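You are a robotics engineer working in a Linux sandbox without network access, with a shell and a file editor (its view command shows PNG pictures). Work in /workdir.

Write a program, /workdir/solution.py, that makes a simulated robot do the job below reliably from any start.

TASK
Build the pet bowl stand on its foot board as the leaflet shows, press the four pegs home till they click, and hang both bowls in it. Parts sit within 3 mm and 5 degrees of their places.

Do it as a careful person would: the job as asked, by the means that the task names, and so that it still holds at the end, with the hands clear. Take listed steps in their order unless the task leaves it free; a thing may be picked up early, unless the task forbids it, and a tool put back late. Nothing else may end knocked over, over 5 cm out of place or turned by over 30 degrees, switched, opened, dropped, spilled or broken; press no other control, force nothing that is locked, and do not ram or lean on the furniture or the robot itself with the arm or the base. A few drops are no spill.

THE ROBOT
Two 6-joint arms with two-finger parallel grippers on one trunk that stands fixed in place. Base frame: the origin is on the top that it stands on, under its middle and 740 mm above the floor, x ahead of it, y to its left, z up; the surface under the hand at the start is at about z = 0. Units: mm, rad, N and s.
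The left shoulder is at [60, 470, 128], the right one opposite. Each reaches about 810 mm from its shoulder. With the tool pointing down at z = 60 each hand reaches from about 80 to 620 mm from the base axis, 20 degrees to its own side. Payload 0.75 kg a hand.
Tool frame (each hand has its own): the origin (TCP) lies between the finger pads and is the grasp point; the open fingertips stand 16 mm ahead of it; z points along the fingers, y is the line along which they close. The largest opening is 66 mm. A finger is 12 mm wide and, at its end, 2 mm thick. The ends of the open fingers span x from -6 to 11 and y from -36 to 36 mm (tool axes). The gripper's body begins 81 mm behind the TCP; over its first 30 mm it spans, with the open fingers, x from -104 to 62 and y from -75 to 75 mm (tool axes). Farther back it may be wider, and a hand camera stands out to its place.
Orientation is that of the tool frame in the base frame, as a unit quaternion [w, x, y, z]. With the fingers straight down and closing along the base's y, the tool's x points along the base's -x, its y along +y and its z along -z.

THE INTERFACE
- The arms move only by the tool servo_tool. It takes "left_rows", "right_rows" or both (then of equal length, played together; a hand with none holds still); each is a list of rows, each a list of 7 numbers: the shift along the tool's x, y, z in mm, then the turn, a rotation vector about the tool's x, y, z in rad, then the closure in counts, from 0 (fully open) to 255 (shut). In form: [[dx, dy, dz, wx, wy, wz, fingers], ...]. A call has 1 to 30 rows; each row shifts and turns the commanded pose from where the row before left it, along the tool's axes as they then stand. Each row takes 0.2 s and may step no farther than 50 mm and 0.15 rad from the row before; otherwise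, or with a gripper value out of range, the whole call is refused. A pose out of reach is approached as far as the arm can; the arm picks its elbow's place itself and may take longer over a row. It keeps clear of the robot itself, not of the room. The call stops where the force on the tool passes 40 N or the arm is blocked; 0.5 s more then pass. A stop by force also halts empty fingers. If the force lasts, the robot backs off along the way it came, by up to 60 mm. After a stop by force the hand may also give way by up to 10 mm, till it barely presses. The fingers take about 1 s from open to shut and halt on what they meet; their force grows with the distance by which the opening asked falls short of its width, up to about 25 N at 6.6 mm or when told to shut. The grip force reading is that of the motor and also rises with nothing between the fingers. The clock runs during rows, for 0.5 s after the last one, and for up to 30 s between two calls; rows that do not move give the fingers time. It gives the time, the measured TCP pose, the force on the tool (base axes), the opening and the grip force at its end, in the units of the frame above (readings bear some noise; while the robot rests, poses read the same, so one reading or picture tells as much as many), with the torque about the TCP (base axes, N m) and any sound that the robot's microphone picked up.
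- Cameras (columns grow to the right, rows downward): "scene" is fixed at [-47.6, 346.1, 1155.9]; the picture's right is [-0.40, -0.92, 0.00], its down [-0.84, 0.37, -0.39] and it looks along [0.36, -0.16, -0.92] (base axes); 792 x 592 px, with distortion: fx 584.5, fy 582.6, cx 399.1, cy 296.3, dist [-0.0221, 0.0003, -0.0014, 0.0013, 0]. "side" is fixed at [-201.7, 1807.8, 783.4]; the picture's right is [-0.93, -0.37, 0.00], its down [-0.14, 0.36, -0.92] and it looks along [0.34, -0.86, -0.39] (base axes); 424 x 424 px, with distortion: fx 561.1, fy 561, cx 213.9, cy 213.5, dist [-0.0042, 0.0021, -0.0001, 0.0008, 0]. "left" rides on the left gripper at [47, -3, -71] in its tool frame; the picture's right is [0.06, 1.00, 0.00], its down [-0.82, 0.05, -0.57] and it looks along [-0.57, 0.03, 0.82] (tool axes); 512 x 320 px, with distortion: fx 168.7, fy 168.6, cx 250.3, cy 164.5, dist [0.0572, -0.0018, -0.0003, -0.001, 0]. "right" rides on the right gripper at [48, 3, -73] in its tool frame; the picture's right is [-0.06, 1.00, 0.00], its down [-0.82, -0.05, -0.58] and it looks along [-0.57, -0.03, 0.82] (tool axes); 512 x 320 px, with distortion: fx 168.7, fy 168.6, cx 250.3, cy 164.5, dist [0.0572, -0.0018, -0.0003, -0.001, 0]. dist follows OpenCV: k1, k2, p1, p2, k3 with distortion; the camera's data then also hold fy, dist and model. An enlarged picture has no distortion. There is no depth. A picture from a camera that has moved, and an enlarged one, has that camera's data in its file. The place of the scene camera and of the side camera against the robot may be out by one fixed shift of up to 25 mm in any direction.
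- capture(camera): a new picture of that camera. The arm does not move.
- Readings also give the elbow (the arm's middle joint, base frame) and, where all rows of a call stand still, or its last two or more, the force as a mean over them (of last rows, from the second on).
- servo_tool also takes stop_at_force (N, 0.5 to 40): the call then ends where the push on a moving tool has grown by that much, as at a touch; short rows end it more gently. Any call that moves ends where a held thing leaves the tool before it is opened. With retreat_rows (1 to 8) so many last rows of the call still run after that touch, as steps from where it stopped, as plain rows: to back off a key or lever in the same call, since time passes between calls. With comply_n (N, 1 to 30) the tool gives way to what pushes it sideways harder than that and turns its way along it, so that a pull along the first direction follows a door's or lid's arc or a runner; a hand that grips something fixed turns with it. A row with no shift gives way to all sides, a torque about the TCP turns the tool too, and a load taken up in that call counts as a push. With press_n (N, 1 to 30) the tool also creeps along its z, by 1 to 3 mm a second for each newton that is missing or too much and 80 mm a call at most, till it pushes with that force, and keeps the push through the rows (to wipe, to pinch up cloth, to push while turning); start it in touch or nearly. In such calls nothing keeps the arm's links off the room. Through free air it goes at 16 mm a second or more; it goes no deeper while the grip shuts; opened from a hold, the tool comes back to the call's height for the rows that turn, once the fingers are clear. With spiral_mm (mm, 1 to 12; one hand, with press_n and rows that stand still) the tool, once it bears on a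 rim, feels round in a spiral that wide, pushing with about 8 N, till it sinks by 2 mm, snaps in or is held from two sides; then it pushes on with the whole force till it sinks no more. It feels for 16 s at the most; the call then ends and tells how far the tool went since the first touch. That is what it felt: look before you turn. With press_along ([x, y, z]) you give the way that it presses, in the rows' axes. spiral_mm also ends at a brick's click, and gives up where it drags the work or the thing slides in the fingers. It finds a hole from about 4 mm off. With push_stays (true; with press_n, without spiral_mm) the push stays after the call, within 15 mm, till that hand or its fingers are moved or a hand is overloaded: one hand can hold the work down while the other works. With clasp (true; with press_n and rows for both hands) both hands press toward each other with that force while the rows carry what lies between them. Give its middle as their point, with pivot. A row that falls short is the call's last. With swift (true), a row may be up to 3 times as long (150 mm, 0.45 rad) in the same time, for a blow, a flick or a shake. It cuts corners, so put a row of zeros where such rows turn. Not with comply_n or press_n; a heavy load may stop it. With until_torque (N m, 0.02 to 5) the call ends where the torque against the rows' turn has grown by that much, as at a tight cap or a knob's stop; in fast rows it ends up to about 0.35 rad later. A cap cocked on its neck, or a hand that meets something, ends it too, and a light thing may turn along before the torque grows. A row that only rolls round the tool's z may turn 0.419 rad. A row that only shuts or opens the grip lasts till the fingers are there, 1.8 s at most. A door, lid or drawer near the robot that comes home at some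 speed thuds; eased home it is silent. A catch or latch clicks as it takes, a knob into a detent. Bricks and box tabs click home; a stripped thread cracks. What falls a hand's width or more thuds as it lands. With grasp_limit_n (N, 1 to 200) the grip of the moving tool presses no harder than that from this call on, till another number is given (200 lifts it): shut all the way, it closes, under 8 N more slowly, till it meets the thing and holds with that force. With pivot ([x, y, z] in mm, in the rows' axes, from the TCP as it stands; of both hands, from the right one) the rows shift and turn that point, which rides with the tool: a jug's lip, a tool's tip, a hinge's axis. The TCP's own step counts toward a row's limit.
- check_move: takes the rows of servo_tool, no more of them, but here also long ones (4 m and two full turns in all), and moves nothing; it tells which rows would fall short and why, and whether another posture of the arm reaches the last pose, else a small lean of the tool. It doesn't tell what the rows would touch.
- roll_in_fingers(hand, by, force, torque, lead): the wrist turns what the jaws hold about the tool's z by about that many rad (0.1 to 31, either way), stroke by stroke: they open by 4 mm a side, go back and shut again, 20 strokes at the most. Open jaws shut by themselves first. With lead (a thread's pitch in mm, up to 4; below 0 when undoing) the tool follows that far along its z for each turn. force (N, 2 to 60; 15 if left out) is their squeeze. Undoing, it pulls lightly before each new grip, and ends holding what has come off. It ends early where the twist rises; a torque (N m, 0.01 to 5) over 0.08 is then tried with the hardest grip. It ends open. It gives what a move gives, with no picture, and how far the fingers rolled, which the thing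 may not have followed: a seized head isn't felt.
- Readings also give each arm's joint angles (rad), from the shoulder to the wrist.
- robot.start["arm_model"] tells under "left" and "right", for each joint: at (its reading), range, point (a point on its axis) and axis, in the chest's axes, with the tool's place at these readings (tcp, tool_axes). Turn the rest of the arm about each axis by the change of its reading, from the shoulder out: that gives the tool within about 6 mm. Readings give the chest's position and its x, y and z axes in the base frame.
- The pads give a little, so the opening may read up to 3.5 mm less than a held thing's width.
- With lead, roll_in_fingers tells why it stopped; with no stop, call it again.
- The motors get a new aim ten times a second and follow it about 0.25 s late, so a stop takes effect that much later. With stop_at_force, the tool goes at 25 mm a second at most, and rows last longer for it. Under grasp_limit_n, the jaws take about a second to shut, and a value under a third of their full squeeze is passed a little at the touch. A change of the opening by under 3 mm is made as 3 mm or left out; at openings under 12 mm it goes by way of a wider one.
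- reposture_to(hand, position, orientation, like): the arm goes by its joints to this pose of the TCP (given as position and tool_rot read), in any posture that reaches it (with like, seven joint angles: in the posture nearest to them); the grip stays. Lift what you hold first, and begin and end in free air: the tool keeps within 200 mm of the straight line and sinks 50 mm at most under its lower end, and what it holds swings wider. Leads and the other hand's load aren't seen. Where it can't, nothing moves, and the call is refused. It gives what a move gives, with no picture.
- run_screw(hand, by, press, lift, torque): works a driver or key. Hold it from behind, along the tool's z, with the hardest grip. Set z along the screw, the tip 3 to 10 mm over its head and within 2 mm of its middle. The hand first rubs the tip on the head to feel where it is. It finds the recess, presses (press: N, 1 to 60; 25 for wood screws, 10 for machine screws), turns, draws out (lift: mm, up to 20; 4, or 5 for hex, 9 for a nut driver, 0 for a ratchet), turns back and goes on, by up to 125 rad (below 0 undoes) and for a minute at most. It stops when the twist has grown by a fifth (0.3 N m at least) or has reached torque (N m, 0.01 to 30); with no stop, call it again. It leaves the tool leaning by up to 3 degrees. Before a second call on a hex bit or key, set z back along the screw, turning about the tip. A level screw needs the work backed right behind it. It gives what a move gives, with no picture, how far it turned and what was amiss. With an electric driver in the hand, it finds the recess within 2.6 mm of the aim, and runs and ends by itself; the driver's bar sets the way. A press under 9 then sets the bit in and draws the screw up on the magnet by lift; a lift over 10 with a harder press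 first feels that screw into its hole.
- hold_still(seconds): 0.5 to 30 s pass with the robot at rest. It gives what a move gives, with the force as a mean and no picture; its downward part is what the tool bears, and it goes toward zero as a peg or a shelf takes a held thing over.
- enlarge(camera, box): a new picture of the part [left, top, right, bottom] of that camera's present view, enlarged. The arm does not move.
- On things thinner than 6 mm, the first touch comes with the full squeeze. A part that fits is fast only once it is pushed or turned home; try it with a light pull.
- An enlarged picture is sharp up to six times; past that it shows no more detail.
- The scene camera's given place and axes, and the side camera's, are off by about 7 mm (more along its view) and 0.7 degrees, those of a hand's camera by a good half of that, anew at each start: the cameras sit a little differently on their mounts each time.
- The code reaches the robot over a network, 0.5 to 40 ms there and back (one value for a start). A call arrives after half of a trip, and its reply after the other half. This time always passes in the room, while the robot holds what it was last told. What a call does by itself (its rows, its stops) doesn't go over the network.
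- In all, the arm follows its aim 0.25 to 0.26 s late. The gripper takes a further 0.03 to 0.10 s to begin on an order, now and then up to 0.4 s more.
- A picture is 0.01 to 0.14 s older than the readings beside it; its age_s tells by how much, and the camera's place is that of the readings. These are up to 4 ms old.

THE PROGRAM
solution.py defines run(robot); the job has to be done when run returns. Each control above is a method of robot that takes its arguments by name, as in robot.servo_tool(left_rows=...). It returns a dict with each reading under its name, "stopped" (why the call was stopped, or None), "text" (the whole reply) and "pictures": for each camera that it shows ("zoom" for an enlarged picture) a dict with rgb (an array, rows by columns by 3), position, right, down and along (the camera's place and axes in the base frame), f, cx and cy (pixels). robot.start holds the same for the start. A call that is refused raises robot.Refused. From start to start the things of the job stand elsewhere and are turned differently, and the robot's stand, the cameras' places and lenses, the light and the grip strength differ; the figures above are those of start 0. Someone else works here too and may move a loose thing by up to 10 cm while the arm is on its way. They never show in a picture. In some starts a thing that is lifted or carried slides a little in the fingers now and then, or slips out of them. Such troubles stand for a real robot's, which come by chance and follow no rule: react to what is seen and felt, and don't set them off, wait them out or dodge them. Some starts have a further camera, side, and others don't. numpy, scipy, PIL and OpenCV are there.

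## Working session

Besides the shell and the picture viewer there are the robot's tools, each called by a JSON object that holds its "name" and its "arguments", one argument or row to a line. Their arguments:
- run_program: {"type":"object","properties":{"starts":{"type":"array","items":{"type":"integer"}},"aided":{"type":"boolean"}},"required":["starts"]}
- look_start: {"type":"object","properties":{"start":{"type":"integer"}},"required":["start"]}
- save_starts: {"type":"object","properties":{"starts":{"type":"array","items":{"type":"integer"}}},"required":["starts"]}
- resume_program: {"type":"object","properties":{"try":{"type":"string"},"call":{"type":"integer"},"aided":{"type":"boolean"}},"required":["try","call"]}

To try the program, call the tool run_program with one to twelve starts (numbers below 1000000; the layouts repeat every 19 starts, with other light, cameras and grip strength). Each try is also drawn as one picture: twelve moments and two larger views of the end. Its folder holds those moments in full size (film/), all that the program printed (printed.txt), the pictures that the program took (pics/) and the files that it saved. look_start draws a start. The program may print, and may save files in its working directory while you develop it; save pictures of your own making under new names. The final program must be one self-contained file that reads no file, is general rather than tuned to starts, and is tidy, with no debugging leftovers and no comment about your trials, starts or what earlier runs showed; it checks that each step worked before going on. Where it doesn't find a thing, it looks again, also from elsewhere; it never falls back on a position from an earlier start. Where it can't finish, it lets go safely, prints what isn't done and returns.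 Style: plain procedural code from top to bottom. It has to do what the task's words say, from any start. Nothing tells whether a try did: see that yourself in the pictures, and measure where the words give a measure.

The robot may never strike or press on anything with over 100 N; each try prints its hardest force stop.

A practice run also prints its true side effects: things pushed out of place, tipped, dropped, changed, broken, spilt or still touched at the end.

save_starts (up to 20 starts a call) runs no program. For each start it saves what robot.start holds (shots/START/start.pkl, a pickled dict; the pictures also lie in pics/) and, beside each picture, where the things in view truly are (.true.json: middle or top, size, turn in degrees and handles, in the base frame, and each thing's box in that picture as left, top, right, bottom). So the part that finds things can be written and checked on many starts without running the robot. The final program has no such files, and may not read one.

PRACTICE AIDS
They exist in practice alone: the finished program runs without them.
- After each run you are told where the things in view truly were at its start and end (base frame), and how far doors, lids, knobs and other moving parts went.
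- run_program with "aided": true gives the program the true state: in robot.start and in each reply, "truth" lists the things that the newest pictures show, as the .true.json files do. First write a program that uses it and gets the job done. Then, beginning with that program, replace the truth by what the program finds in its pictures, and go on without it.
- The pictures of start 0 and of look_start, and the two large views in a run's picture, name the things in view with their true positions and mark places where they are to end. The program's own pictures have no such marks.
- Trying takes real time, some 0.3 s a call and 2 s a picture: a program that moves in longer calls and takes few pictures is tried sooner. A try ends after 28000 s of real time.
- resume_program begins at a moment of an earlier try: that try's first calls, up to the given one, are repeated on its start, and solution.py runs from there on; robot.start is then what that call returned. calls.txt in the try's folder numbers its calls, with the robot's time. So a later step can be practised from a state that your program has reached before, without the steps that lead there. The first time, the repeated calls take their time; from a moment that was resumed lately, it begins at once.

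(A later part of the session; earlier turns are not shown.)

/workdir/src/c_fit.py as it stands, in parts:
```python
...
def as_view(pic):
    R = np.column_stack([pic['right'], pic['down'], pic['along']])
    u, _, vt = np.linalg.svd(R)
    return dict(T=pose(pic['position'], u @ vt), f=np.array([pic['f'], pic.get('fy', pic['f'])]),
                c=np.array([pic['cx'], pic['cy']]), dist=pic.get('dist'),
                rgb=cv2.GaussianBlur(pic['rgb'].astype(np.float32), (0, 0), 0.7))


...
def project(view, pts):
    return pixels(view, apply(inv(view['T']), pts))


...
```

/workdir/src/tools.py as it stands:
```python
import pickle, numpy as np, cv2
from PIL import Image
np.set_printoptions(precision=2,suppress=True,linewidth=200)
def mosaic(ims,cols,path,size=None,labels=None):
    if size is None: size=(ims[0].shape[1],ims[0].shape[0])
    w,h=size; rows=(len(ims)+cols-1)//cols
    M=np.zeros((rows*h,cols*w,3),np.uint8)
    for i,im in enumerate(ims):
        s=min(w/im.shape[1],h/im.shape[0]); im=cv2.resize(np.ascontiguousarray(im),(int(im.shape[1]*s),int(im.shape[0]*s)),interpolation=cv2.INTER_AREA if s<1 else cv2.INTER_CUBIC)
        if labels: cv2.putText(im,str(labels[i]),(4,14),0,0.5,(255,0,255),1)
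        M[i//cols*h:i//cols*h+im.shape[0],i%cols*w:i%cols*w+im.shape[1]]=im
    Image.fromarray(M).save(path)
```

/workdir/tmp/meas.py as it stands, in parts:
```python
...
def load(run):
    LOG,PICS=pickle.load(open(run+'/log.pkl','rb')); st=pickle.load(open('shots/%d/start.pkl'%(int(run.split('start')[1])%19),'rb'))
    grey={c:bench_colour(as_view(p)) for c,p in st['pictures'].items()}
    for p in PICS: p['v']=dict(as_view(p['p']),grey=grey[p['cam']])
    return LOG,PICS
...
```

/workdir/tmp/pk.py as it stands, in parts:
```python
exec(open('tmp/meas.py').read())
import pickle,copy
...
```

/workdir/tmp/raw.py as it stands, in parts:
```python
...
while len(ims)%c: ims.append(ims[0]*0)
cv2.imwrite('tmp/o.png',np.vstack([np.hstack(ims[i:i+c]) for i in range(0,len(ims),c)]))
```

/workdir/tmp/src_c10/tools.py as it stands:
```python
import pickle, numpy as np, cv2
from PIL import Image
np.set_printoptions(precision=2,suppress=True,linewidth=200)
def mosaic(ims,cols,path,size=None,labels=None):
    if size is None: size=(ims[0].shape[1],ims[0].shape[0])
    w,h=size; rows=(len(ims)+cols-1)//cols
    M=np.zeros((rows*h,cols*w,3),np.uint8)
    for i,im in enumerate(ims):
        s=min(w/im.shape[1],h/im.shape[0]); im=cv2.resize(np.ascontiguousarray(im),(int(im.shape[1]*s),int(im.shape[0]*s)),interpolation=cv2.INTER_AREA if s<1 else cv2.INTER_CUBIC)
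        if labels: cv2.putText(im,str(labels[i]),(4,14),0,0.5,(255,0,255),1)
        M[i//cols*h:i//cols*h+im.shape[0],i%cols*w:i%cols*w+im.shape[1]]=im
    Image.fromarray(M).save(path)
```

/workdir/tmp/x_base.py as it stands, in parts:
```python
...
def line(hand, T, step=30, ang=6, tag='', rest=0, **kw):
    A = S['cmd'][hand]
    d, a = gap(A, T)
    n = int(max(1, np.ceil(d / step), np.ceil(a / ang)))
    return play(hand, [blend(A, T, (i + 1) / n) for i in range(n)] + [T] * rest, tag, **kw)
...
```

```bash
cd /workdir; cat src/f_find.py; cat src/g_belief.py
```

```text
# ---------------------------------------------------------------- finding the parts from above

BENCH_GRID = np.array(list(itertools.product(range(30, 761, 20), range(-560, 791, 20), [0.0])))


def on_plane(view, uv, z):
    """Where the rays of pixels of an undistorted picture meet a level plane."""
    ray = np.c_[(np.reshape(uv, (-1, 2)) - view['c']) / view['f'], np.ones(np.size(uv) // 2)] @ view['T'][:3, :3].T
    return view['T'][:3, 3] + ray * ((z - view['T'][2, 3]) / ray[:, 2:])


def stitch(tiles):
    """One picture from enlarged ones of the same camera."""
    f = tiles[0]['f']
    corners = np.array([(np.array([[0, 0], t['rgb'].shape[1::-1]]) - t['c']) * f / t['f'] for t in tiles])
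    lo, hi = corners[:, 0].min(0), corners[:, 1].max(0)
    size = tuple(int(n) for n in hi - lo)
    rgb, weight = np.zeros(size[::-1] + (3,), np.float32), np.full(size[::-1], 1e-6, np.float32)
    for t in tiles:
        k = f / t['f']
        M = np.c_[np.diag(k), -t['c'] * k - lo]
        w = cv2.distanceTransform(np.pad(np.ones(np.subtract(t['rgb'].shape[:2], 4), np.uint8), 2), cv2.DIST_L1, 3)
        w = cv2.warpAffine(np.minimum(w, 25), M, size)
        rgb += cv2.warpAffine(t['rgb'], M, size) * w[..., None]
        weight += w
    return dict(tiles[0], c=-lo, rgb=rgb / weight[..., None])


def hull_points(kind, T):
    half = np.array(SHAPES[kind]['half']) + 2
    if kind == 'bowl':
        a = np.linspace(0, 2 * np.pi, 24)
        return apply(T, np.r_[np.c_[np.cos(a), np.sin(a), a * 0 + 1] * half, np.c_[np.cos(a), np.sin(a), a * 0 - 1.4] * half * 0.7])
    return apply(T, np.array(list(itertools.product(np.linspace(-1, 1, 7), (-1, 1), (-1, 1)))) * half)


def paint(mask, view, pts, value):
    """Fills what the hull of the points before the camera covers."""
    ahead = apply(inv(view['T']), pts)
    if (ahead[:, 2] > 20).sum() > 2:
        cv2.fillConvexPoly(mask, cv2.convexHull(pixels(view, ahead[ahead[:, 2] > 20]).round().astype(np.int32)), value)


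def edge_support(view, shape, T, walls):
    """How well a picture bears out every edge of a shape, inner ones too."""
    P, N, outline, uv, normal, _, level = edges_in_view(view, shape, T, walls)
    if not len(P):
        return 0.0
    px = view['f'][0] / apply(inv(view['T']) @ T, P)[:, 2]
    offset, strength = find_edges(view, shape['material'], uv, normal, outline, level, (0.7 * px).astype(int) + 2)
    return ((strength * (np.abs(offset) < np.maximum(0.7 * px, 1.0)[:, None])).max(1).clip(0, 0.3) - 0.1).sum()


def notch_support(view, T, walls):
    """How well a picture bears out a long rail's notch: where that opens, the rail looks unlike the wood on either side."""
    eye, support = view['T'][:3, 3], 0.0
    for normal, spots in ((EZ, [(y, 14) for y in (3.3, 4.5, 5.7)]), (EY, [(7, z) for z in (8, 10, 12)])):
        pts = apply(T, [(x, y, z) for x in (-2, 0, 2, -15, -11, 11, 15) for y, z in spots])
        ray, uv = eye - pts.mean(0), project(view, pts)
        size = 5 * view['f'][0] * (T[:3, :3] @ normal @ ray) / (ray @ ray)
        if size > 2 and in_picture(view, uv).all() and not screened(walls, pts, eye).any():
            tone = np.log(sample(view['rgb'], uv) + 10).reshape(7, 3, 3).mean(1)
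            support += min(size, 8) * (min(np.abs(tone[:3].mean(0) - np.median(tone[3:], 0)).max(), 0.5) - 0.17)
    return support


def guesses(view, kind, contour, level):
    """Poses of a part lying on the bench whose outline fits a blob's, with their scores."""
    shape, field = SHAPES[kind], outline_field(view, SHAPES[kind]['material'])
    rim = on_plane(view, contour, 10 + level)
    step = np.roll(rim, -7, 0) - np.roll(rim, 7, 0)
    yaws = np.radians(np.arange(180))
    votes = np.exp(-(wrap(2 * (np.arctan2(step[:, 1], step[:, 0])[:, None] - yaws)) / 0.12) ** 2).sum(0)
    peaks = (votes >= np.roll(votes, 1)) & (votes > np.roll(votes, -1)) & (votes > 0.35 * votes.max())
    yaws = yaws[peaks][np.argsort(-votes[peaks])[:3]]
    yaws = {'leg': np.r_[yaws, yaws + np.pi], 'peg': np.arange(24) * np.pi / 12, 'bowl': [0.0]}.get(kind, yaws)
    box = cv2.boundingRect(contour)
    pitch = max(2, int(np.sqrt(box[2] * box[3] / 2500)))
    spots = np.stack(np.meshgrid(np.arange(box[0], box[0] + box[2], pitch), np.arange(box[1], box[1] + box[3], pitch)), -1).reshape(-1, 2)
    hull, middle, found = cv2.convexHull(contour), contour[:, 0].mean(0), []
    spots = spots[[cv2.pointPolygonTest(hull, (int(u), int(v)), True) > -pitch for u, v in spots]]
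    for rest in shape['rests']:
        for yaw in yaws:
            T = pose(on_plane(view, middle, rest[2, 3] + level)[0], rot(EZ * yaw) @ rest[:3, :3])
            _, uv, bins, weight = outline_points(view, shape, T)
            if len(uv) < 8:
                continue
            at = (spots[:, None] + uv - middle + 0.5).astype(int).clip(0, np.array(field.shape[:0:-1]) - 1)
            score = 1 / (1 + (field[bins, at[..., 1], at[..., 0]] / (3.0 + 1.5 * pitch)) ** 2) @ weight
            T[:3, 3] = on_plane(view, spots[score.argmax()], T[2, 3])[0]
            found.append((score.max(), kind, rest, T))
    return found


def find_parts(view, kinds, area, level=0.0, loose=0.0):
    """Every part of these kinds (of one material) that a picture from above shows lying at a level, best first."""
    material, found = SHAPES[kinds[0]]['material'], []
    mm = view['T'][2, 3] / view['f'][0]
    least = (1200 if material == 'steel' else 0.8 * min(np.prod(sorted(SHAPES[k]['half'])[::2]) for k in kinds)) / mm ** 2
    mask = cv2.morphologyEx((material_map(view, material) > 0.5).astype(np.uint8) * area, cv2.MORPH_OPEN, np.ones((3, 3), np.uint8))
    for _ in range(40):
        contour = max(cv2.findContours(mask, cv2.RETR_EXTERNAL, cv2.CHAIN_APPROX_NONE)[0], key=cv2.contourArea, default=None)
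        if contour is None or cv2.contourArea(contour) < least:
            break
        extent = max(cv2.minAreaRect(contour)[1]) * mm
        tried = [g for k in kinds if 0.7 < extent / max(SHAPES[k]['half']) < 9 for g in guesses(view, k, contour, level)]
        best = None
        for _, kind, rest, T in sorted((g for g in tried if g[0] > 0.35), key=lambda g: -g[0])[:3]:
            shape = SHAPES[kind]
            cov = spread(T, (3, 3, 1), (0.3, 0.3, 6 if kind == 'peg' else 2)) + loose * spread(T, 25, 1, view['T'])
            U, _, share = refine(view, shape, search(view, shape, T, cov, count=200)[0], T, cov)
            score = outline_match(view, shape, U) + share
            if score > 1.2 and (best is None or score > best['score']):
                best = dict(kind=kind, T=U, seen=inv(view['T']) @ U, rest=pose(EZ * level) @ rest, score=score)
            if score > 1.7:
                break
        before = mask.sum()
        if best is not None:
            paint(mask, view, hull_points(best['kind'], best['T']), 0)
        if before - mask.sum() > 0.5 * least:
            found.append(best)
        else:
            cv2.drawContours(mask, [contour], -1, 0, -1)
    return sorted(found, key=lambda p: -p['score'])


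def find_leaflet(view, area):
    """The leaflet as an obstacle: it rises from the longest straight front edge of white paper on the bench."""
    xs, ys = np.arange(380, 740, 2.0), np.arange(-450, 750, 4.0)
    uv = project(view, np.stack(np.broadcast_arrays(xs[None], ys[:, None], 0.0), -1))
    rgb, free = sample(view['rgb'], uv), (sample(area, uv) > 0) & in_picture(view, uv)
    light, tint = rgb.min(2), np.abs(chroma(rgb) - view['grey']).max(2)
    step = np.minimum(light[:, 6:-1], light[:, 7:]) / (np.maximum(light[:, :-7], light[:, 2:-5]) + 5)
    edge = (step > 1.3) & (tint[:, 6:-1] < 0.15) & free[:, 6:-1] & free[:, 2:-5] & (light[:, 6:-1] > 1.15 * np.median(light[free]))
    row, column = np.nonzero(edge & ~np.roll(edge, 1, 1))
    pts, best = np.c_[xs[column] + 11, ys[row]], None
    for slope, x in itertools.product(np.arange(-0.3, 0.3, 0.01), np.arange(380, 760, 3)):
        on = pts[np.abs(pts[:, 0] - x - slope * pts[:, 1]) < 3.5]
        if len(on) > 50:
            counts = np.searchsorted(on[:, 1], on[:, 1] + 440) - np.arange(len(on))
            on = on[counts.argmax():][:counts.max()]
            score = min(len(on), 90) - 0.15 * on[:, 0].mean()
            if len(on) > 50 and (best is None or score > best[0]):
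                best = score, on
    if best is None:
        return []
    slope, x = np.polyfit(best[1][:, 1], best[1][:, 0], 1)
    y = (best[1][0, 1] + best[1][-1, 1]) / 2
    return [(solid((-4, 180, -213, 213, 0), (135, 180, -213, 213, 262), 2000), pose((x + slope * y, y, 0), rot(-EZ * np.arctan(slope))))]


# ---------------------------------------------------------------- where everything is: one Kalman filter over a tree of frames

state = {}
things = {}
arms = {}
WOBBLE, JITTER = doubt(0.7, 0.2), doubt(0.1, 0.03)


def hang(name, parent, T, cov, **more):
    """Enters a frame afresh, with its pose relative to its parent (None is the room)."""
    if name not in things:
        n = len(state['cov'])
        state['cov'] = np.pad(state['cov'], (0, 6))
        things[name] = dict(at=slice(n, n + 6), gain=np.eye(6))
    things[name].update(parent=parent, T=T, **more)
    at = things[name]['at']
    state['cov'][at], state['cov'][:, at] = 0, 0
    state['cov'][at, at] = cov


def loosen(name, cov):
    at = things[name]['at']
    state['cov'][at, at] += cov


def locate(name):
    return np.eye(4) if name is None else locate(things[name]['parent']) @ things[name]['T']


def sensitivity(name):
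    """How the filter's errors move a frame, in its own axes."""
    if name is None:
        return np.zeros((6, len(state['cov'])))
    thing = things[name]
    J = adjoint(inv(thing['T'])) @ sensitivity(thing['parent'])
    J[:, thing['at']] += thing['gain']
    return J


def relative(name, frame):
    """The pose of one frame in another, its sensitivity and its covariance."""
    T = inv(locate(frame)) @ locate(name)
    H = sensitivity(name) - adjoint(inv(T)) @ sensitivity(frame)
    return T, H, H @ state['cov'] @ H.T


def rehang(name, parent, cov):
    """Lets a frame ride with another parent from now on, keeping what is known of it."""
    T, H, _ = relative(name, parent)
    P, at = state['cov'], things[name]['at']
    P[at] = H @ P
    P[:, at] = P @ H.T
    things[name].update(parent=parent, T=T)
    loosen(name, cov)


def correct(H, info, pull):
    """The filter's update for a measurement given by its information matrix and vector."""
    P = state['cov']
    K = P @ H.T @ np.linalg.inv(np.eye(6) + info @ H @ P @ H.T)
    P = P - K @ info @ H @ P
    state['cov'], change = (P + P.T) / 2, K @ pull
    for thing in things.values():
        thing['T'] = thing['T'] @ twist(thing['gain'] @ change[thing['at']])
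    for hand, arm in arms.items():
        arm['offsets'] = arm['offsets'] + change[things[hand + ' arm']['at']]


def expect(name, frame, T, cov):
    """Tells the filter about where a frame must be in another."""
    now, H, _ = relative(name, frame)
    info = np.linalg.inv(cov)
    correct(H, info, info @ untwist(inv(now) @ T))


def note_joints(hand, q):
    """Takes in a joint reading. What the arm's model misses changes as the arm travels."""
    arm, node, tool = arms[hand], things[hand + ' arm'], things[hand]
    T = fk(hand, q + arm['offsets'])
    far, angle = gap(T, node['T'])
    keep = np.exp(-far / 400 - angle / 80)
    arm['q'], node['T'] = q, T
    node['gain'] = np.kron(np.eye(2), T[:3, :3].T) @ jacobian(hand, q + arm['offsets'])
    tool['T'] = twist(keep * untwist(tool['T']))
    state['cov'][tool['at']] *= keep
    state['cov'][:, tool['at']] *= keep
    loosen(hand, (1 - keep ** 2) * WOBBLE + min(1.0, far + 3 * angle) * JITTER)


def parts(*kinds):
    return [name for name, thing in things.items() if 'kind' in thing and (not kinds or thing['kind'] in kinds)]


def kind_of(name):
    return things[name]['kind']


def held(hand):
    return next((name for name in parts() if things[name]['parent'] == hand), None)


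def joints(hand):
    return arms[hand]['q'] + arms[hand]['offsets']


def part_bodies(name, T=None):
    T = locate(name) if T is None else T
    return [(s, T @ U) for s, U in HULLS[kind_of(name)]]


def arm_bodies(hand, q=None, width=None, load=None):
    """The solids of an arm and of its load, given as (part, pose in the tool's frame)."""
    base = things[hand + ' base']['T']
    upper, fore, _, tool = (base @ T for T in link_frames(hand, joints(hand) if q is None else q))
    tool = tool @ things[hand]['T']
    bodies = [(UPPER_ARM, upper), (FOREARM, fore)] + hand_bodies(tool, arms[hand]['width'] if width is None else width)
    return (part_bodies(load[0], tool @ load[1]) if load else []) + bodies


def room_bodies(skip=()):
    """Everything but the arms and the parts named."""
    fixed = [(s, things[hand + ' base']['T'] @ pose(SHOULDER[hand]) @ U) for hand in SIDE for s, U in PEDESTAL]
    loose = [body for name in parts() if name not in skip and not things[name]['lost'] for body in part_bodies(name)]
    return [(s, np.eye(4)) for s in [BENCH_TOP, NEXT_BENCH] + MAST] + fixed + state['fixtures'] + loose


# ---------------------------------------------------------------- looking

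def take_picture(camera, points=None, most=6.0, least=1.0):
    """A picture, enlarged so far that it just shows the points."""
    robot, lens, frame = state['robot'], state['lens'][camera], camera + ' camera'
    size, zoom = np.array(lens['rgb'].shape[1::-1]), 1.0
    if points is not None:
        uv = project(dict(lens, T=locate(frame)), points).clip(0, size)
        zoom = np.clip((size / (np.ptp(uv, axis=0) + 6)).min(), least, most)
    if zoom > 1.15:
        corner = ((uv.min(0) + uv.max(0) - size / zoom) / 2).clip(0, size - size / zoom)
        picture = robot.enlarge(camera=camera, box=[int(v) for v in np.r_[corner, corner + size / zoom]])['pictures']['zoom']
    else:
        picture = robot.capture(camera=camera)['pictures'][camera]
    return dict(as_view(picture), T=locate(frame), frame=frame, grey=lens['grey'])


def screens(view, name):
    """The walls that may stand between a picture's camera and a part."""
    walls = [walls_of(room_bodies([name])[1:], -0.3)]
    for hand in SIDE:
        own, bodies = view['frame'] == hand + ' camera', arm_bodies(hand)
        margin = 0.7 if own else 0.7 + 2 * np.sqrt(np.diag(relative(hand, view['frame'])[2])[:3].max())
        walls.append(walls_of(bodies[:-1] if own else bodies, min(margin, 6)))
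    walls, reach = np.concatenate(walls), np.linalg.norm(SHAPES[kind_of(name)]['half']) + 25
    h = heights(walls, [view['T'][:3, 3], locate(name)[:3, 3]])
    return walls[~((h[..., 0] > 0) & (h[..., 1] > reach)).any(1) & (h[..., 0].max(1) > 0)]


def observe(view, name, shape=None, least=0.6):
    """Matches a part's edges in a picture and corrects the filter: True or False, None if it hardly shows.

    A picture tells little of a peg's distance, or of how far along a rail the hand that took the picture holds it."""
    view['T'], T = locate(view['frame']), locate(name)
    shape, walls = (shape, None) if shape else (SHAPES[kind_of(name)], screens(view, name))
    alike = [other for other in parts() if other != name and not things[other]['lost'] and SHAPES[kind_of(other)]['material'] == shape['material']]
    holes = [(hole, locate(top)) for top in parts('top') for hole in PEG_HOLES if shape['material'] == 'peg']
    view['backdrop'] = walls_of(holes + [body for other in alike for body in part_bodies(other)])
    P, N, outline, _, _, scale, _ = edges_in_view(view, shape, T, walls)
    if outline.sum() < 12 or scale[outline].sum() < 25:
        return None
    _, H, cov = relative(name, view['frame'])
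    prior = 2 * cov + doubt(0.4, 0.2)
    U, post, share = fit_shape(view, shape, T, prior, walls, np.sqrt(np.mean(unsureness(P, N, prior) ** 2)))
    shift = untwist(inv(T) @ U)
    if share < least or shift @ np.linalg.solve(prior, shift) > 30:
        return False
    info = np.linalg.inv(post) - np.linalg.inv(prior)
    extent, eye = np.square(shape['half']), apply(inv(T), view['T'][:3, 3])
    endwise = 'rail' in name and view['frame'] == f"{things[name]['parent']} camera"
    depth = np.r_[4 * EX if endwise else eye * shape.get('scale', 0), 0, 0, 0]
    soften = np.linalg.inv(np.eye(6) + info @ (doubt(0.15, np.degrees(0.3 / np.sqrt(extent.sum() - extent))) + np.outer(depth, depth)))
    correct(H, soften @ info, soften @ np.linalg.solve(post, shift))
    return True


def recheck(view, name, slack, shape=None):
    """Observes a part; if it is not where it was thought to be, searches for it within a slack."""
    seen = observe(view, name, shape)
    if seen is False:
        before = state['cov'].copy()
        loosen(name, slack)
        seen = observe(view, name, shape, 0.7)
        if not seen:
            state['cov'] = before
    return seen


def nearby(camera, count=4):
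    """The parts that look largest from a camera."""
    view = dict(state['lens'][camera], T=locate(camera + ' camera'))
    seen = {name: apply(inv(view['T']), locate(name)[:3, 3]) for name in parts() if not things[name]['lost']}
    size = {name: max(SHAPES[kind_of(name)]['half']) / np.linalg.norm(p) for name, p in seen.items()
            if p[2] > 30 and in_picture(view, pixels(view, p), -40)}
    return sorted(size, key=size.get, reverse=True)[:count]


def corners_of(name, grow=0.0):
    return apply(locate(name), (np.array(list(np.ndindex(2, 2, 2))) * 2 - 1) * np.add(SHAPES[kind_of(name)]['half'], grow))
```

```bash
cd /workdir; cat > tmp/ortho.py <<'E'
exec(open('tmp/meas.py').read())
import pickle
ims=[]
for k in range(19):
    s=pickle.load(open(f'shots/{k}/start.pkl','rb')); v=as_view(s['pictures']['scene'])
    xs=np.arange(900,-200,-5.); ys=np.arange(1000,-800,-5.)
    P=np.stack(np.broadcast_arrays(xs[:,None],ys[None],0.0),-1)
    uv=project(v,P.reshape(-1,3)).reshape(len(xs),len(ys),2).astype(np.float32)
    im=cv2.remap(np.asarray(s['pictures']['scene']['rgb']),uv[...,0],uv[...,1],cv2.INTER_LINEAR)[...,::-1].copy()
    for y in (600,-380,740): cv2.line(im,(int((1000-y)/5),0),(int((1000-y)/5),300),(0,255,0),1)
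    for x in (130,540,740): cv2.line(im,(0,int((900-x)/5)),(400,int((900-x)/5)),(0,255,0),1)
    cv2.putText(im,str(k),(3,18),0,.6,(0,0,255),2); ims.append(im)
ims.append(ims[0]*0)
cv2.imwrite('tmp/o.png',np.vstack([np.hstack(ims[i:i+5]) for i in range(0,20,5)]))
E
python3 tmp/ortho.py
```

```text
(no output)
```

View /workdir/tmp/o.png

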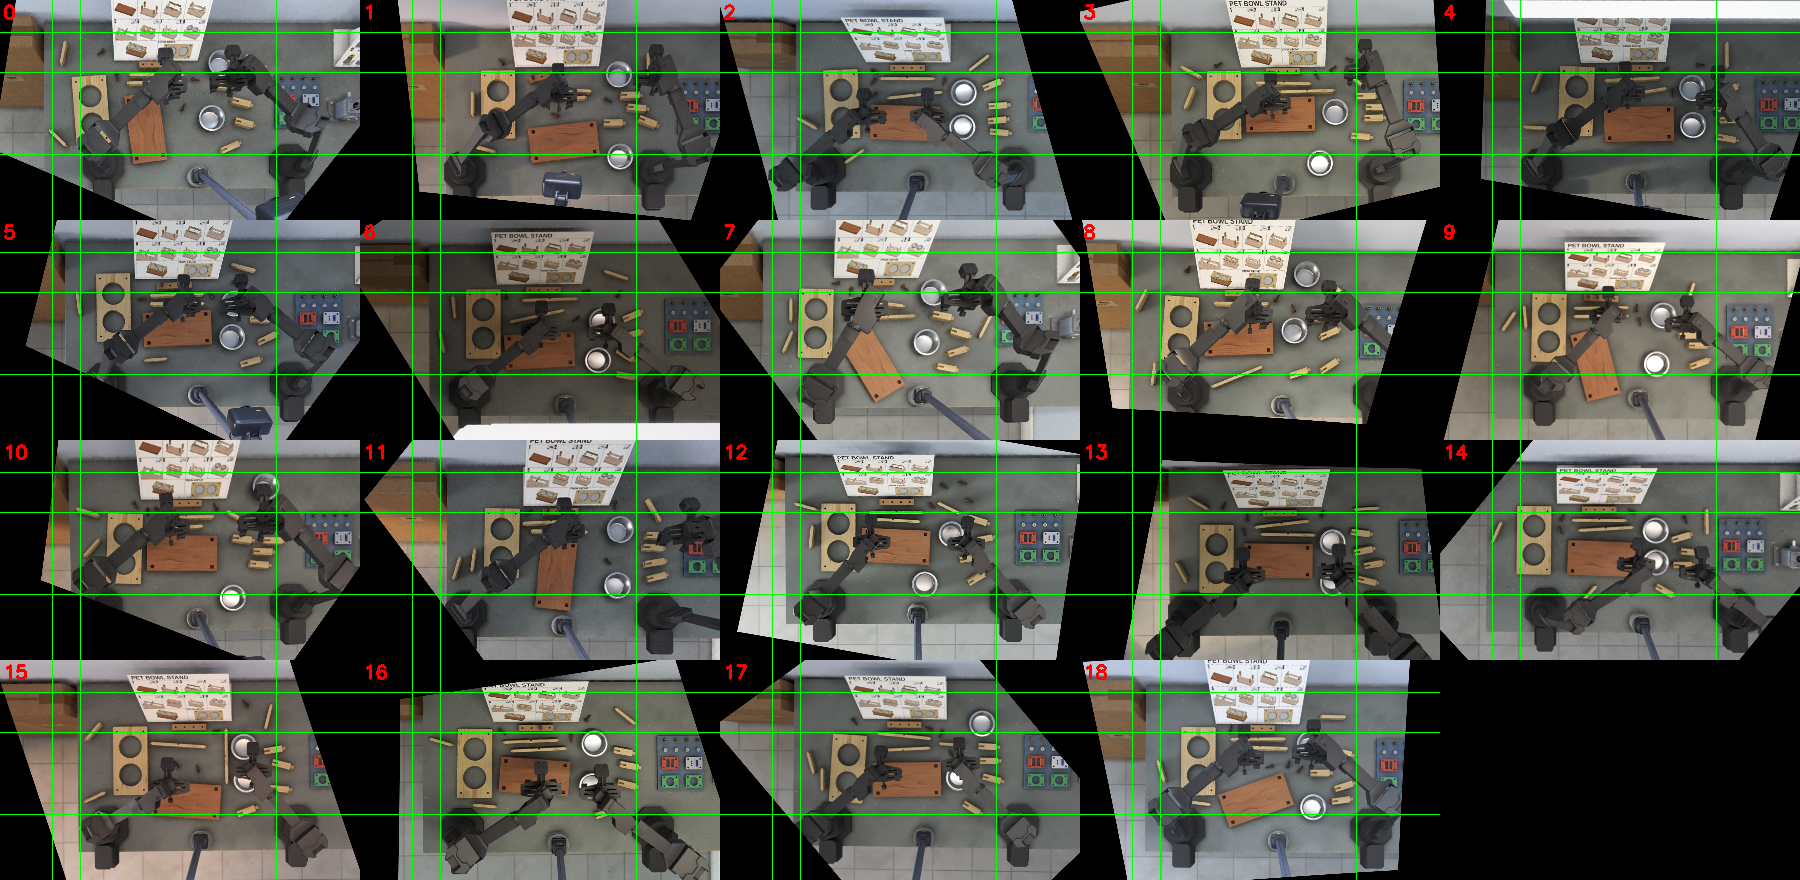

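```bash
cd /workdir; grep "STEP" runs/032_start194/dbg.txt | cut -c1-150; n=$(grep "STEP pick right leg 1" runs/032_start194/dbg.txt | head -1 | awk '{print $1}'); awk -v a=$n '$1>=a && $1<=a+26' runs/032_start194/dbg.txt | cut -c1-170 | head -60
```

```text
 59    78 STEP pick right leg 3 58 [('right', 58), ('left', 34)] 1.0 cpu 1
 70    90 STEP pass right [('right', 68), ('left', 34)] 1.0 cpu 0
 88   114 STEP place left 4 57.0 [('left', 68)] 0.0 cpu 0
129   149 STEP pick right leg 2 58 [('right', 58), ('left', 41)] 1.1 cpu 0
140   166 STEP pass right [('right', 68), ('left', 7)] 1.0 cpu 0
154   187 STEP place left 3 57.2 [('left', 68)] 0.0 cpu 0
190   216 STEP pick right leg 4 58 [('right', 58), ('left', 3)] 2.0 cpu 0
203   235 STEP pass right [('right', 68), ('left', 3)] 2.0 cpu 1
217   258 STEP place left 2 57.2 [('left', 68)] 0.9 cpu 0
272   312 STEP pick right leg 1 58 [('right', 61), ('left', 40)] 6.1 cpu 0
286   334 STEP pick right leg 1 58 [('right', 61), ('left', 40)] 6.7 cpu 0
300   350 STEP pick right leg 1 58 [('right', 61), ('left', 40)] 7.1 cpu 0
314   365 STEP pick right leg 1 58 [('right', 61), ('left', 40)] 7.6 cpu 0
328   380 STEP pick right leg 1 58 [('right', 61), ('left', 40)] 8.1 cpu 0
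342   395 STEP pick right leg 1 58 [('right', 65), ('left', 40)] 5.4 cpu 0
361   440 STEP pick right leg 1 58 [('right', 59), ('left', 58), ('right', 0)] 3.1 cpu 1
272   312 settle_twin . leg 4 -> False 
272   312 astray leg 4 2 -> False 
272   312 make_sure left leg 4 2 -> None cpu 0.5
272   312 place . -> None cpu 4.4
272   312 SEATED
272   312 CHECKPOINT plan
272   312 STEP pick right leg 1 58 [('right', 61), ('left', 40)] 6.1 cpu 0
273   318 travel left . -> None 
274   323 travel right . -> None 
275   323    obs right leg 1 True 1.00 [-0.4  0.1 -0.1  0.1  0.2  0.1] prior [0.8 0.9 0.9 0.3 0.2 0.3]
275   323 settle_twin . leg 1 -> False 
276   324 slide right . 0.4 -> None 
277   324    obs right leg 1 True 1.00 [ 0.  -0.   0.   0.   0.2  0. ] prior [0.2 0.2 0.2 0.2 0.2 0.2]
278   326 slide right . 0.1 -> None 
279   326    obs right leg 1 True 1.00 [-0.1 -0.2 -0.2 -0.1  0.2  0.1] prior [0.2 0.2 0.2 0.2 0.2 0.2]
284   331   settle False 5 [ -3.5 -37.5 -59.4   1.9   0.2  -0.3] -> [ -19.1 -161.6 -246.4    6.8    0.6    0.2]
284   331 close_in right leg 1 . 58 -> None 
285   333 grip right 0 -> 0.0 
285   333 take right leg 1 . -> False 
286   334 grip right 58 -> 58.0 
286   334 slide right . 0.3 -> out of reach 
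286   334 slide right . 0.3 -> out of reach 
286   334 slide right . 0.3 -> out of reach 
286   334 pick . -> missed 
286   334 CHECKPOINT plan
286   334 STEP pick right leg 1 58 [('right', 61), ('left', 40)] 6.7 cpu 0
287   335 travel right . -> None 
288   335    obs right leg 1 True 1.00 [ 1.4  0.2  0.   0.1  0.2 -0.1] prior [1.  5.2 5.1 8.  0.5 0.6]
288   335 settle_twin . leg 1 -> False 
289   336 slide right . 0.4 -> None 
290   336    obs right leg 1 True 1.00 [0.  0.1 0.3 0.  0.7 0.1] prior [0.5 0.3 0.5 0.3 0.3 0.5]
292   342 slide right . 0.1 -> None 
293   342    obs right leg 1 True 1.00 [-0.6  0.1  0.1  0.  -0.1 -0. ] prior [0.7 0.9 0.9 0.3 0.3 0.5]
298   347   settle False 5 [  -6.   -87.7 -145.9    5.9   -0.9    0. ] -> [ -13.6 -155.4 -243.2    8.4   -0.1    0.3]
298   347 close_in right leg 1 . 58 -> None 
```

```bash
cd /workdir; cat src/h_move.py; python3 - <<'E'
import pickle,numpy as np
np.set_printoptions(suppress=True,precision=2,linewidth=180)
c=pickle.load(open('runs/032_start194/calls.pkl','rb'))
for n in range(274,287):
    k,kw,r=c[n-1]
    if k=='servo_tool' or k=='reposture_to': print(n,k,len(kw.get('right_rows',[])),r['right_position'],np.array(r['right_joint angles']),r['stopped'], r['right_contact_force'])
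print(c[277][2]['text'][:900])
E
```

```text
# ---------------------------------------------------------------- moving joints that stick

STIFFNESS = np.array([43., 265, 227, 10.4, 37, 10.4])
LAG_MEAN = np.array([[0, 0, 2.5, 0], [0, -20, 9, 6], [-2.5, 0, 7.5, 0], [0, 0, 2.5, 0], [0, 0, 3, 0], [0, 0, 2.5, 0]]) * 1e-3
LAG_SPREAD = np.array([[2, 0, 2, 0], [6, 6, 4, 4], [4, 3, 3, 2], [3, 0, 2, 0], [3, 0, 2, 0], [3, 0, 2, 0]]) * 1e-3
LAG_DRIFT = np.array([1, 3, 2.5, 2, 2.5, 1.5]) * 1e-3
RESTING = np.array([-0.5, -0.7, 2.05, 0, 1.6, 0])
PARKED = np.array([-1.75, 0.3, 0.78, 0, 1.7, 0])


def lag_terms(q, ways):
    """A joint trails its command by a sag and, the way it moves, by friction; both grow with the reach."""
    fore = FORE * np.sin(q[1] + q[2])
    reach = np.array([0, (UPPER * np.sin(q[1] + CRANK) + fore) / 400, fore / 300, 0, 0, 0])
    return np.column_stack([np.ones(6), reach, ways, ways * reach])


def lag(hand, q, ways):
    return (lag_terms(q, ways) * arms[hand]['lag']).sum(1)


def learn_lag(hand, aim, ways, travel):
    arm = arms[hand]
    terms, miss = lag_terms(arm['q'], ways), aim - arm['q'] - lag(hand, arm['q'], ways)
    for j, (h, P) in enumerate(zip(terms, arm['lag cov'])):
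        P[0, 0] += LAG_DRIFT[j] ** 2 * min(1.0, 0.03 + travel / 150)
        if ways[j]:
            gain = P @ h / (h @ P @ h + 2e-3 ** 2)
            arm['lag'][j] += gain * np.clip(miss[j], -0.012, 0.012)
            P -= np.outer(gain, h @ P)


def note_reply(reply):
    state['reply'] = reply
    state['clicks'] += any(sound in str(reply.get('heard')) for sound in ('snap', 'click'))
    for hand, arm in arms.items():
        note_joints(hand, read_joints(reply, hand))
        arm['width'] = reply[hand + '_gripper_width']


def play(aims, **options):
    """Commands each hand through its list of joint angles; tells why the call stopped, if it did."""
    poses = {hand: [arms[hand]['aim']] + [fk(hand, q) for q in qs] for hand, qs in aims.items()}
    rows = {hand: [] for hand in aims}
    for i in range(max(map(len, aims.values()))):
        ends = {hand: (P[min(i, len(P) - 1)], P[min(i + 1, len(P) - 1)]) for hand, P in poses.items()}
        n = 1 + int(max(np.max(np.divide(gap(A, B), (49, 8.4))) for A, B in ends.values()))
        for hand, (A, B) in ends.items():
            for k in range(n):
                step = untwist(inv(blend(A, B, k / n)) @ blend(A, B, (k + 1) / n))
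                rows[hand].append([float(v) for v in step] + [arms[hand]['closure']])
    for first in range(0, max(map(len, rows.values())), 30):
        reply = state['robot'].servo_tool(**{hand + '_rows': r[first:first + 30] for hand, r in rows.items()}, **options)
        note_reply(reply)
        if reply['stopped']:
            for hand in aims:
                arms[hand].update(aim=read_pose(reply, hand), adrift=True)
            return reply['stopped']
    for hand, P in poses.items():
        arms[hand]['aim'] = P[-1]
    return None


def reset_command(hand):
    """In free air, makes the arm's commanded pose known again."""
    arm = arms[hand]
    q = arm['q'] + lag(hand, arm['q'], np.zeros(6))
    T = fk(hand, q)
    x, y, z, w = Rotation.from_matrix(T[:3, :3]).as_quat()
    try:
        note_reply(state['robot'].reposture_to(hand=hand, position=T[:3, 3].tolist(), orientation=[float(v) for v in (w, x, y, z)],
                                               like=np.insert(q, 2, 0).tolist()))
        arm.update(aim=T, adrift=False)
    except state['robot'].Refused:
        arm['lag cov'][:, 0, 0] += 0.01 ** 2


def paced(hand, path, pace):
    """Commands for a path of true joint angles, eased in and out, and the way each joint ends up moving."""
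    path = np.array([joints(hand)] + list(path)) - arms[hand]['offsets']
    poses = [fk(hand, q) for q in path]
    along = np.r_[0, np.cumsum([np.max(np.divide(gap(A, B), (46, 7.8))) + 1e-9 for A, B in zip(poses, poses[1:])])]
    n = int(np.ceil(along[-1] / pace + 1.2))
    speed = np.minimum(1, np.minimum((np.arange(n) + 1) / 1.7, (n - np.arange(n)) / 2.7))
    qs = np.column_stack([np.interp(np.r_[0, np.cumsum(speed)] / speed.sum(), along / along[-1], column) for column in path.T])
    ways = np.sign(np.diff(qs, axis=0)) * (np.abs(np.diff(qs, axis=0)) > 3e-4)
    aims = [q + lag(hand, q, way) for q, way in zip(qs[1:], ways)]
    return aims + aims[-1:], ways[-1] * (np.abs(qs[-1] - qs[max(0, n - 3)]) > 0.008)


def follow(paths, pace=1.0, free=True, **options):
    """Moves each hand along its path; only in free air does this teach the lags."""
    plans = {hand: paced(hand, path, pace) for hand, path in paths.items()}
    before = {hand: locate(hand) for hand in paths}
    stopped = play({hand: aims for hand, (aims, _) in plans.items()}, **options)
    for hand, (aims, ways) in plans.items():
        if free and not stopped:
            learn_lag(hand, aims[-1], ways, gap(before[hand], locate(hand))[0])
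    return stopped


def flange_goal(hand, T):
    return inv(things[hand + ' base']['T']) @ T @ inv(things[hand]['T'])


def solve(hand, T, near=None, margin=0.12):
    """True joint angles for a tool pose, well within the limits and away from the singular postures."""
    q = ik(hand, flange_goal(hand, T), near)
    if q is None or (q < Q_MIN + margin).any() or (q > Q_MAX - margin).any() or q[2] < 0.3 + 1.5 * margin or q[4] < 2.5 * margin:
        return None
    return q


def straight(hand, q, A, B, margin=0.12):
    """The joint path that takes the tool in a line from A, where the arm is at q, to B."""
    path, n = [], 1 + int(np.max(np.divide(gap(A, B), (15, 5))))
    for i in range(n):
        last, q = q, solve(hand, blend(A, B, (i + 1) / n), q, margin)
        if q is None or np.abs(q - last).max() > 0.4:
            return None
        path.append(q)
    return path


def slide(hand, T, pace=0.5, **options):
    """Moves the tool in a line to T; tells what went wrong, if anything."""
    path = straight(hand, joints(hand), locate(hand), T, 0.03)
    return follow({hand: path}, pace, **options) if path else 'out of reach'


def shortfall(hand, T, point):
    now = locate(hand)
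    return np.r_[apply(T, point) - apply(now, point), rotvec(T @ inv(now))]


def settle(hand, T, point, within, tries=5):
    """Nudges the joints till a point of the tool is where T puts it, to within (level mm, height mm, tilt and turn in degrees)."""
    arm, boost = arms[hand], np.zeros(6)
    limit = np.r_[within[0], within[0], within[1], np.radians([within[2], within[2], within[3]])]
    for attempt in range(tries + 1):
        miss = shortfall(hand, T, point)
        good = np.abs(miss) < limit
        if good.all() or attempt == tries:
            return good.all()
        J, q = jacobian(hand, joints(hand), point), arm['q']
        step = np.zeros(6)
        if not good[3:].all():
            step = np.linalg.solve(J, miss)
            step[3:] *= np.abs(step[3:]) > 0.5 * limit[3:].min()
        if good[2]:
            miss[2] = 0
        step[:3] = np.linalg.solve(J[:3, :3], miss[:3] - J[:3, 3:] @ step[3:])
        step[:3] *= np.abs(step[:3]) * np.linalg.norm(J[:3, :3] / limit[:3, None], axis=0) > 0.4
        step *= min(1.0, 0.06 / np.abs(step).max(initial=1e-9))
        ways = np.sign(step)
        aim = q + step + lag(hand, q, ways) + ways * np.maximum(boost * ways, 0)
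        if play({hand: [aim, aim]}):
            return False
        moved = (arm['q'] - q) * ways > 0.001
        boost = np.where(moved, 0, ways * (np.maximum(boost * ways, 0) + 0.0015))
        learn_lag(hand, aim, ways * moved, 0)


def set_fingers(hand, width):
    arms[hand]['closure'] = int(np.clip(round((66 - width) / 0.2588), 0, 255))


def grip(hand, width):
    """Opens or shuts the fingers with the arm at rest, and tells the opening they come to."""
    set_fingers(hand, width)
    note_reply(state['robot'].servo_tool(**{hand + '_rows': [[0, 0, 0, 0, 0, 0, arms[hand]['closure']]]}))
    return arms[hand]['width']


# ---------------------------------------------------------------- finding a free way

def load_of(hand):
    return (held(hand), things[held(hand)]['T']) if held(hand) else None


def obstacles(hand, skip=()):
    return walls_of(room_bodies([held(hand), *skip]) + arm_bodies(OTHER[hand]))


def room_at(hand, q, walls, width=None, load=None, enough=40.0):
    """The clearance of an arm at q; its upper arm, which starts at its own pedestal, is left out."""
    return clearance([b for b in arm_bodies(hand, q, width, load) if b[0] is not UPPER_ARM], walls, enough)


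def route(hand, goal, start=None, skip=()):
    """A joint path to the goal that keeps clear of everything: the direct one, or one arched over it."""
    start = joints(hand) if start is None else start
    walls, load = obstacles(hand, skip), load_of(hand)
    width = max(arms[hand]['width'], 0 if load else 66 - 0.2588 * arms[hand]['closure'])
    ends = [room_at(hand, q, walls, width, load) for q in (start, goal)]
    tips = [fk(hand, q)[:3, 3] for q in (start, goal)]
    n = 8 + int(np.abs((goal - start) * [500, 500, 400, 200, 200, 120]).max() / 20)
    s, rng = np.linspace(0, 1, n + 1)[1:, None], np.random.default_rng(1)
    arch = np.minimum(1, np.minimum(s, 1 - s) / 0.3)
    arch = arch * (2 - arch)
    bulges = [np.array([0, -a, -b, 0, 0, 0]) for a, b in ((0, 0), (0.08, 0.05), (0.16, 0.1), (0.3, 0.1), (0.3, -0.15), (0.45, 0.2), (0.6, -0.1))]
    bulges += list(rng.normal([0, -0.35, 0, 0, 0, 0], [0.3, 0.25, 0.3, 0.3, 0.3, 0.3], (40, 6)))
    for wanted in (25, 12):
        for i, bulge in enumerate(bulges):
            share = s if i == 0 else s * s * (3 - 2 * s)
            path = start + share * (goal - start) + arch * bulge
            if (path < Q_MIN + 0.08).any() or (path > Q_MAX - 0.08).any() or path[:, 2].min() < 0.35 or path[:, 4].min() < min(0.25, start[4]):
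                continue
            for q in path[rng.permutation(n)]:
                tip = fk(hand, q)[:3, 3]
                need = min([wanted] + [end - 2 + 0.15 * np.linalg.norm(tip - p) for end, p in zip(ends, tips)])
                if room_at(hand, q, walls, width, load, need + 1) < need:
                    break
            else:
                return list(path)
    return None


def travel(hand, goal, skip=()):
    """Takes an arm through free air to true joint angles; tells what went wrong, if anything."""
    if goal is None:
        return 'out of reach'
    if arms[hand]['adrift'] and room_at(hand, joints(hand), obstacles(hand), None, load_of(hand)) > 15:
        reset_command(hand)
    if np.abs(goal - joints(hand)).max() < 0.02:
        return None
    path = route(hand, goal, skip=skip)
    return follow({hand: path}) if path else 'no free way'


def withdraw(posture, hands=tuple(SIDE)):
    """Takes the arms, together if that is safe, to a posture out of the way."""
    hands = [hand for hand in hands if np.abs(posture - joints(hand)).max() > 0.15]
    paths = {hand: route(hand, posture) for hand in hands if not arms[hand]['adrift']}
    if len(paths) == 2 and all(paths.values()) and all(min(SIDE[h] * -fk(h, q)[1, 3] for q in paths[h]) > 120 for h in SIDE):
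        follow(paths)
    for hand in hands + hands[:1]:
        if np.abs(posture - joints(hand)).max() > 0.15:
            travel(hand, posture)
274 servo_tool 24 [205.2, -424.6, 78.2] [ 0.72 -0.21  0.    2.46 -0.32  1.4   2.67] None [2.0, 0.7, 3.4]
276 servo_tool 5 [205.0, -424.7, 78.1] [ 0.72 -0.21  0.    2.46 -0.32  1.4   2.67] None [1.1, 0.5, 3.0]
278 servo_tool 12 [203.0, -424.0, 81.6] [ 0.74 -0.21  0.    2.45 -0.32  1.42  2.67] None [1.2, 3.2, 3.6]
280 servo_tool 3 [209.8, -391.8, 128.5] [ 0.81 -0.16  0.    2.25 -0.28  1.67  2.68] None [-4.0, -6.1, -1.6]
281 servo_tool 3 [212.8, -368.2, 169.4] [ 0.88 -0.16  0.    2.1  -0.27  1.82  2.69] None [-3.6, -5.5, -2.7]
282 servo_tool 2 [216.0, -344.4, 208.4] [ 0.93 -0.14  0.    1.94 -0.27  1.96  2.69] None [-4.3, -6.2, -4.1]
283 servo_tool 2 [219.3, -318.9, 248.4] [ 0.97 -0.09  0.    1.76 -0.28  2.11  2.69] None [-3.7, -6.6, -4.3]
284 servo_tool 3 [221.8, -302.2, 269.6] [ 1.   -0.04  0.    1.63 -0.28  2.19  2.69] None [-4.1, -6.7, -5.8]
285 servo_tool 1 [222.1, -302.2, 270.7] [ 1.   -0.04  0.    1.63 -0.28  2.19  2.69] None [-1.9, -3.6, -3.5]
286 servo_tool 1 [222.2, -302.0, 270.8] [ 1.   -0.04  0.    1.63 -0.28  2.19  2.69] None [-3.7, -5.0, -4.2]
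t: 326.1
left_position: [222.7, 550.7, 266.3]
left_tool_rot: [0.098, -0.226, 0.969, 0.003]
left_contact_force: [3.3, -0.1, 1.1]
left_moment: [0.05, -0.07, 0.06]
left_gripper_width: 57.0
left_grip_force: 0.0
left_joint angles: [-0.517, -0.703, 0.0, 2.049, 0.051, 1.607, -0.052]
left_elbow: [-69.0, 396.9, 394.9]
right_position: [203.0, -424.0, 81.6]
right_tool_rot: [0.181, 0.748, 0.593, -0.235]
right_contact_force: [1.2, 3.2, 3.6]
right_moment: [-0.14, 0.15, -0.08]
right_gripper_width: 58.0
right_grip_force: 0.1
right_joint angles: [0.738, -0.206, 0.0, 2.452, -0.321, 1.422, 2.674]
right_elbow: [58.1, -471.9, 434.1]
right hand out of reach, approached as far as the arm can: row 7 (row 7: the arm would meet the robot's body; short by 6.0 mm and 0.0 rad)
right joints allow a turn about the tool's z of: [0.349, 0.0]
chest position: [-0.1, -0.1, 128.0]
chest axes: [[1.0, 0.0, 0.0], [0.0, 1.0, 0.
```

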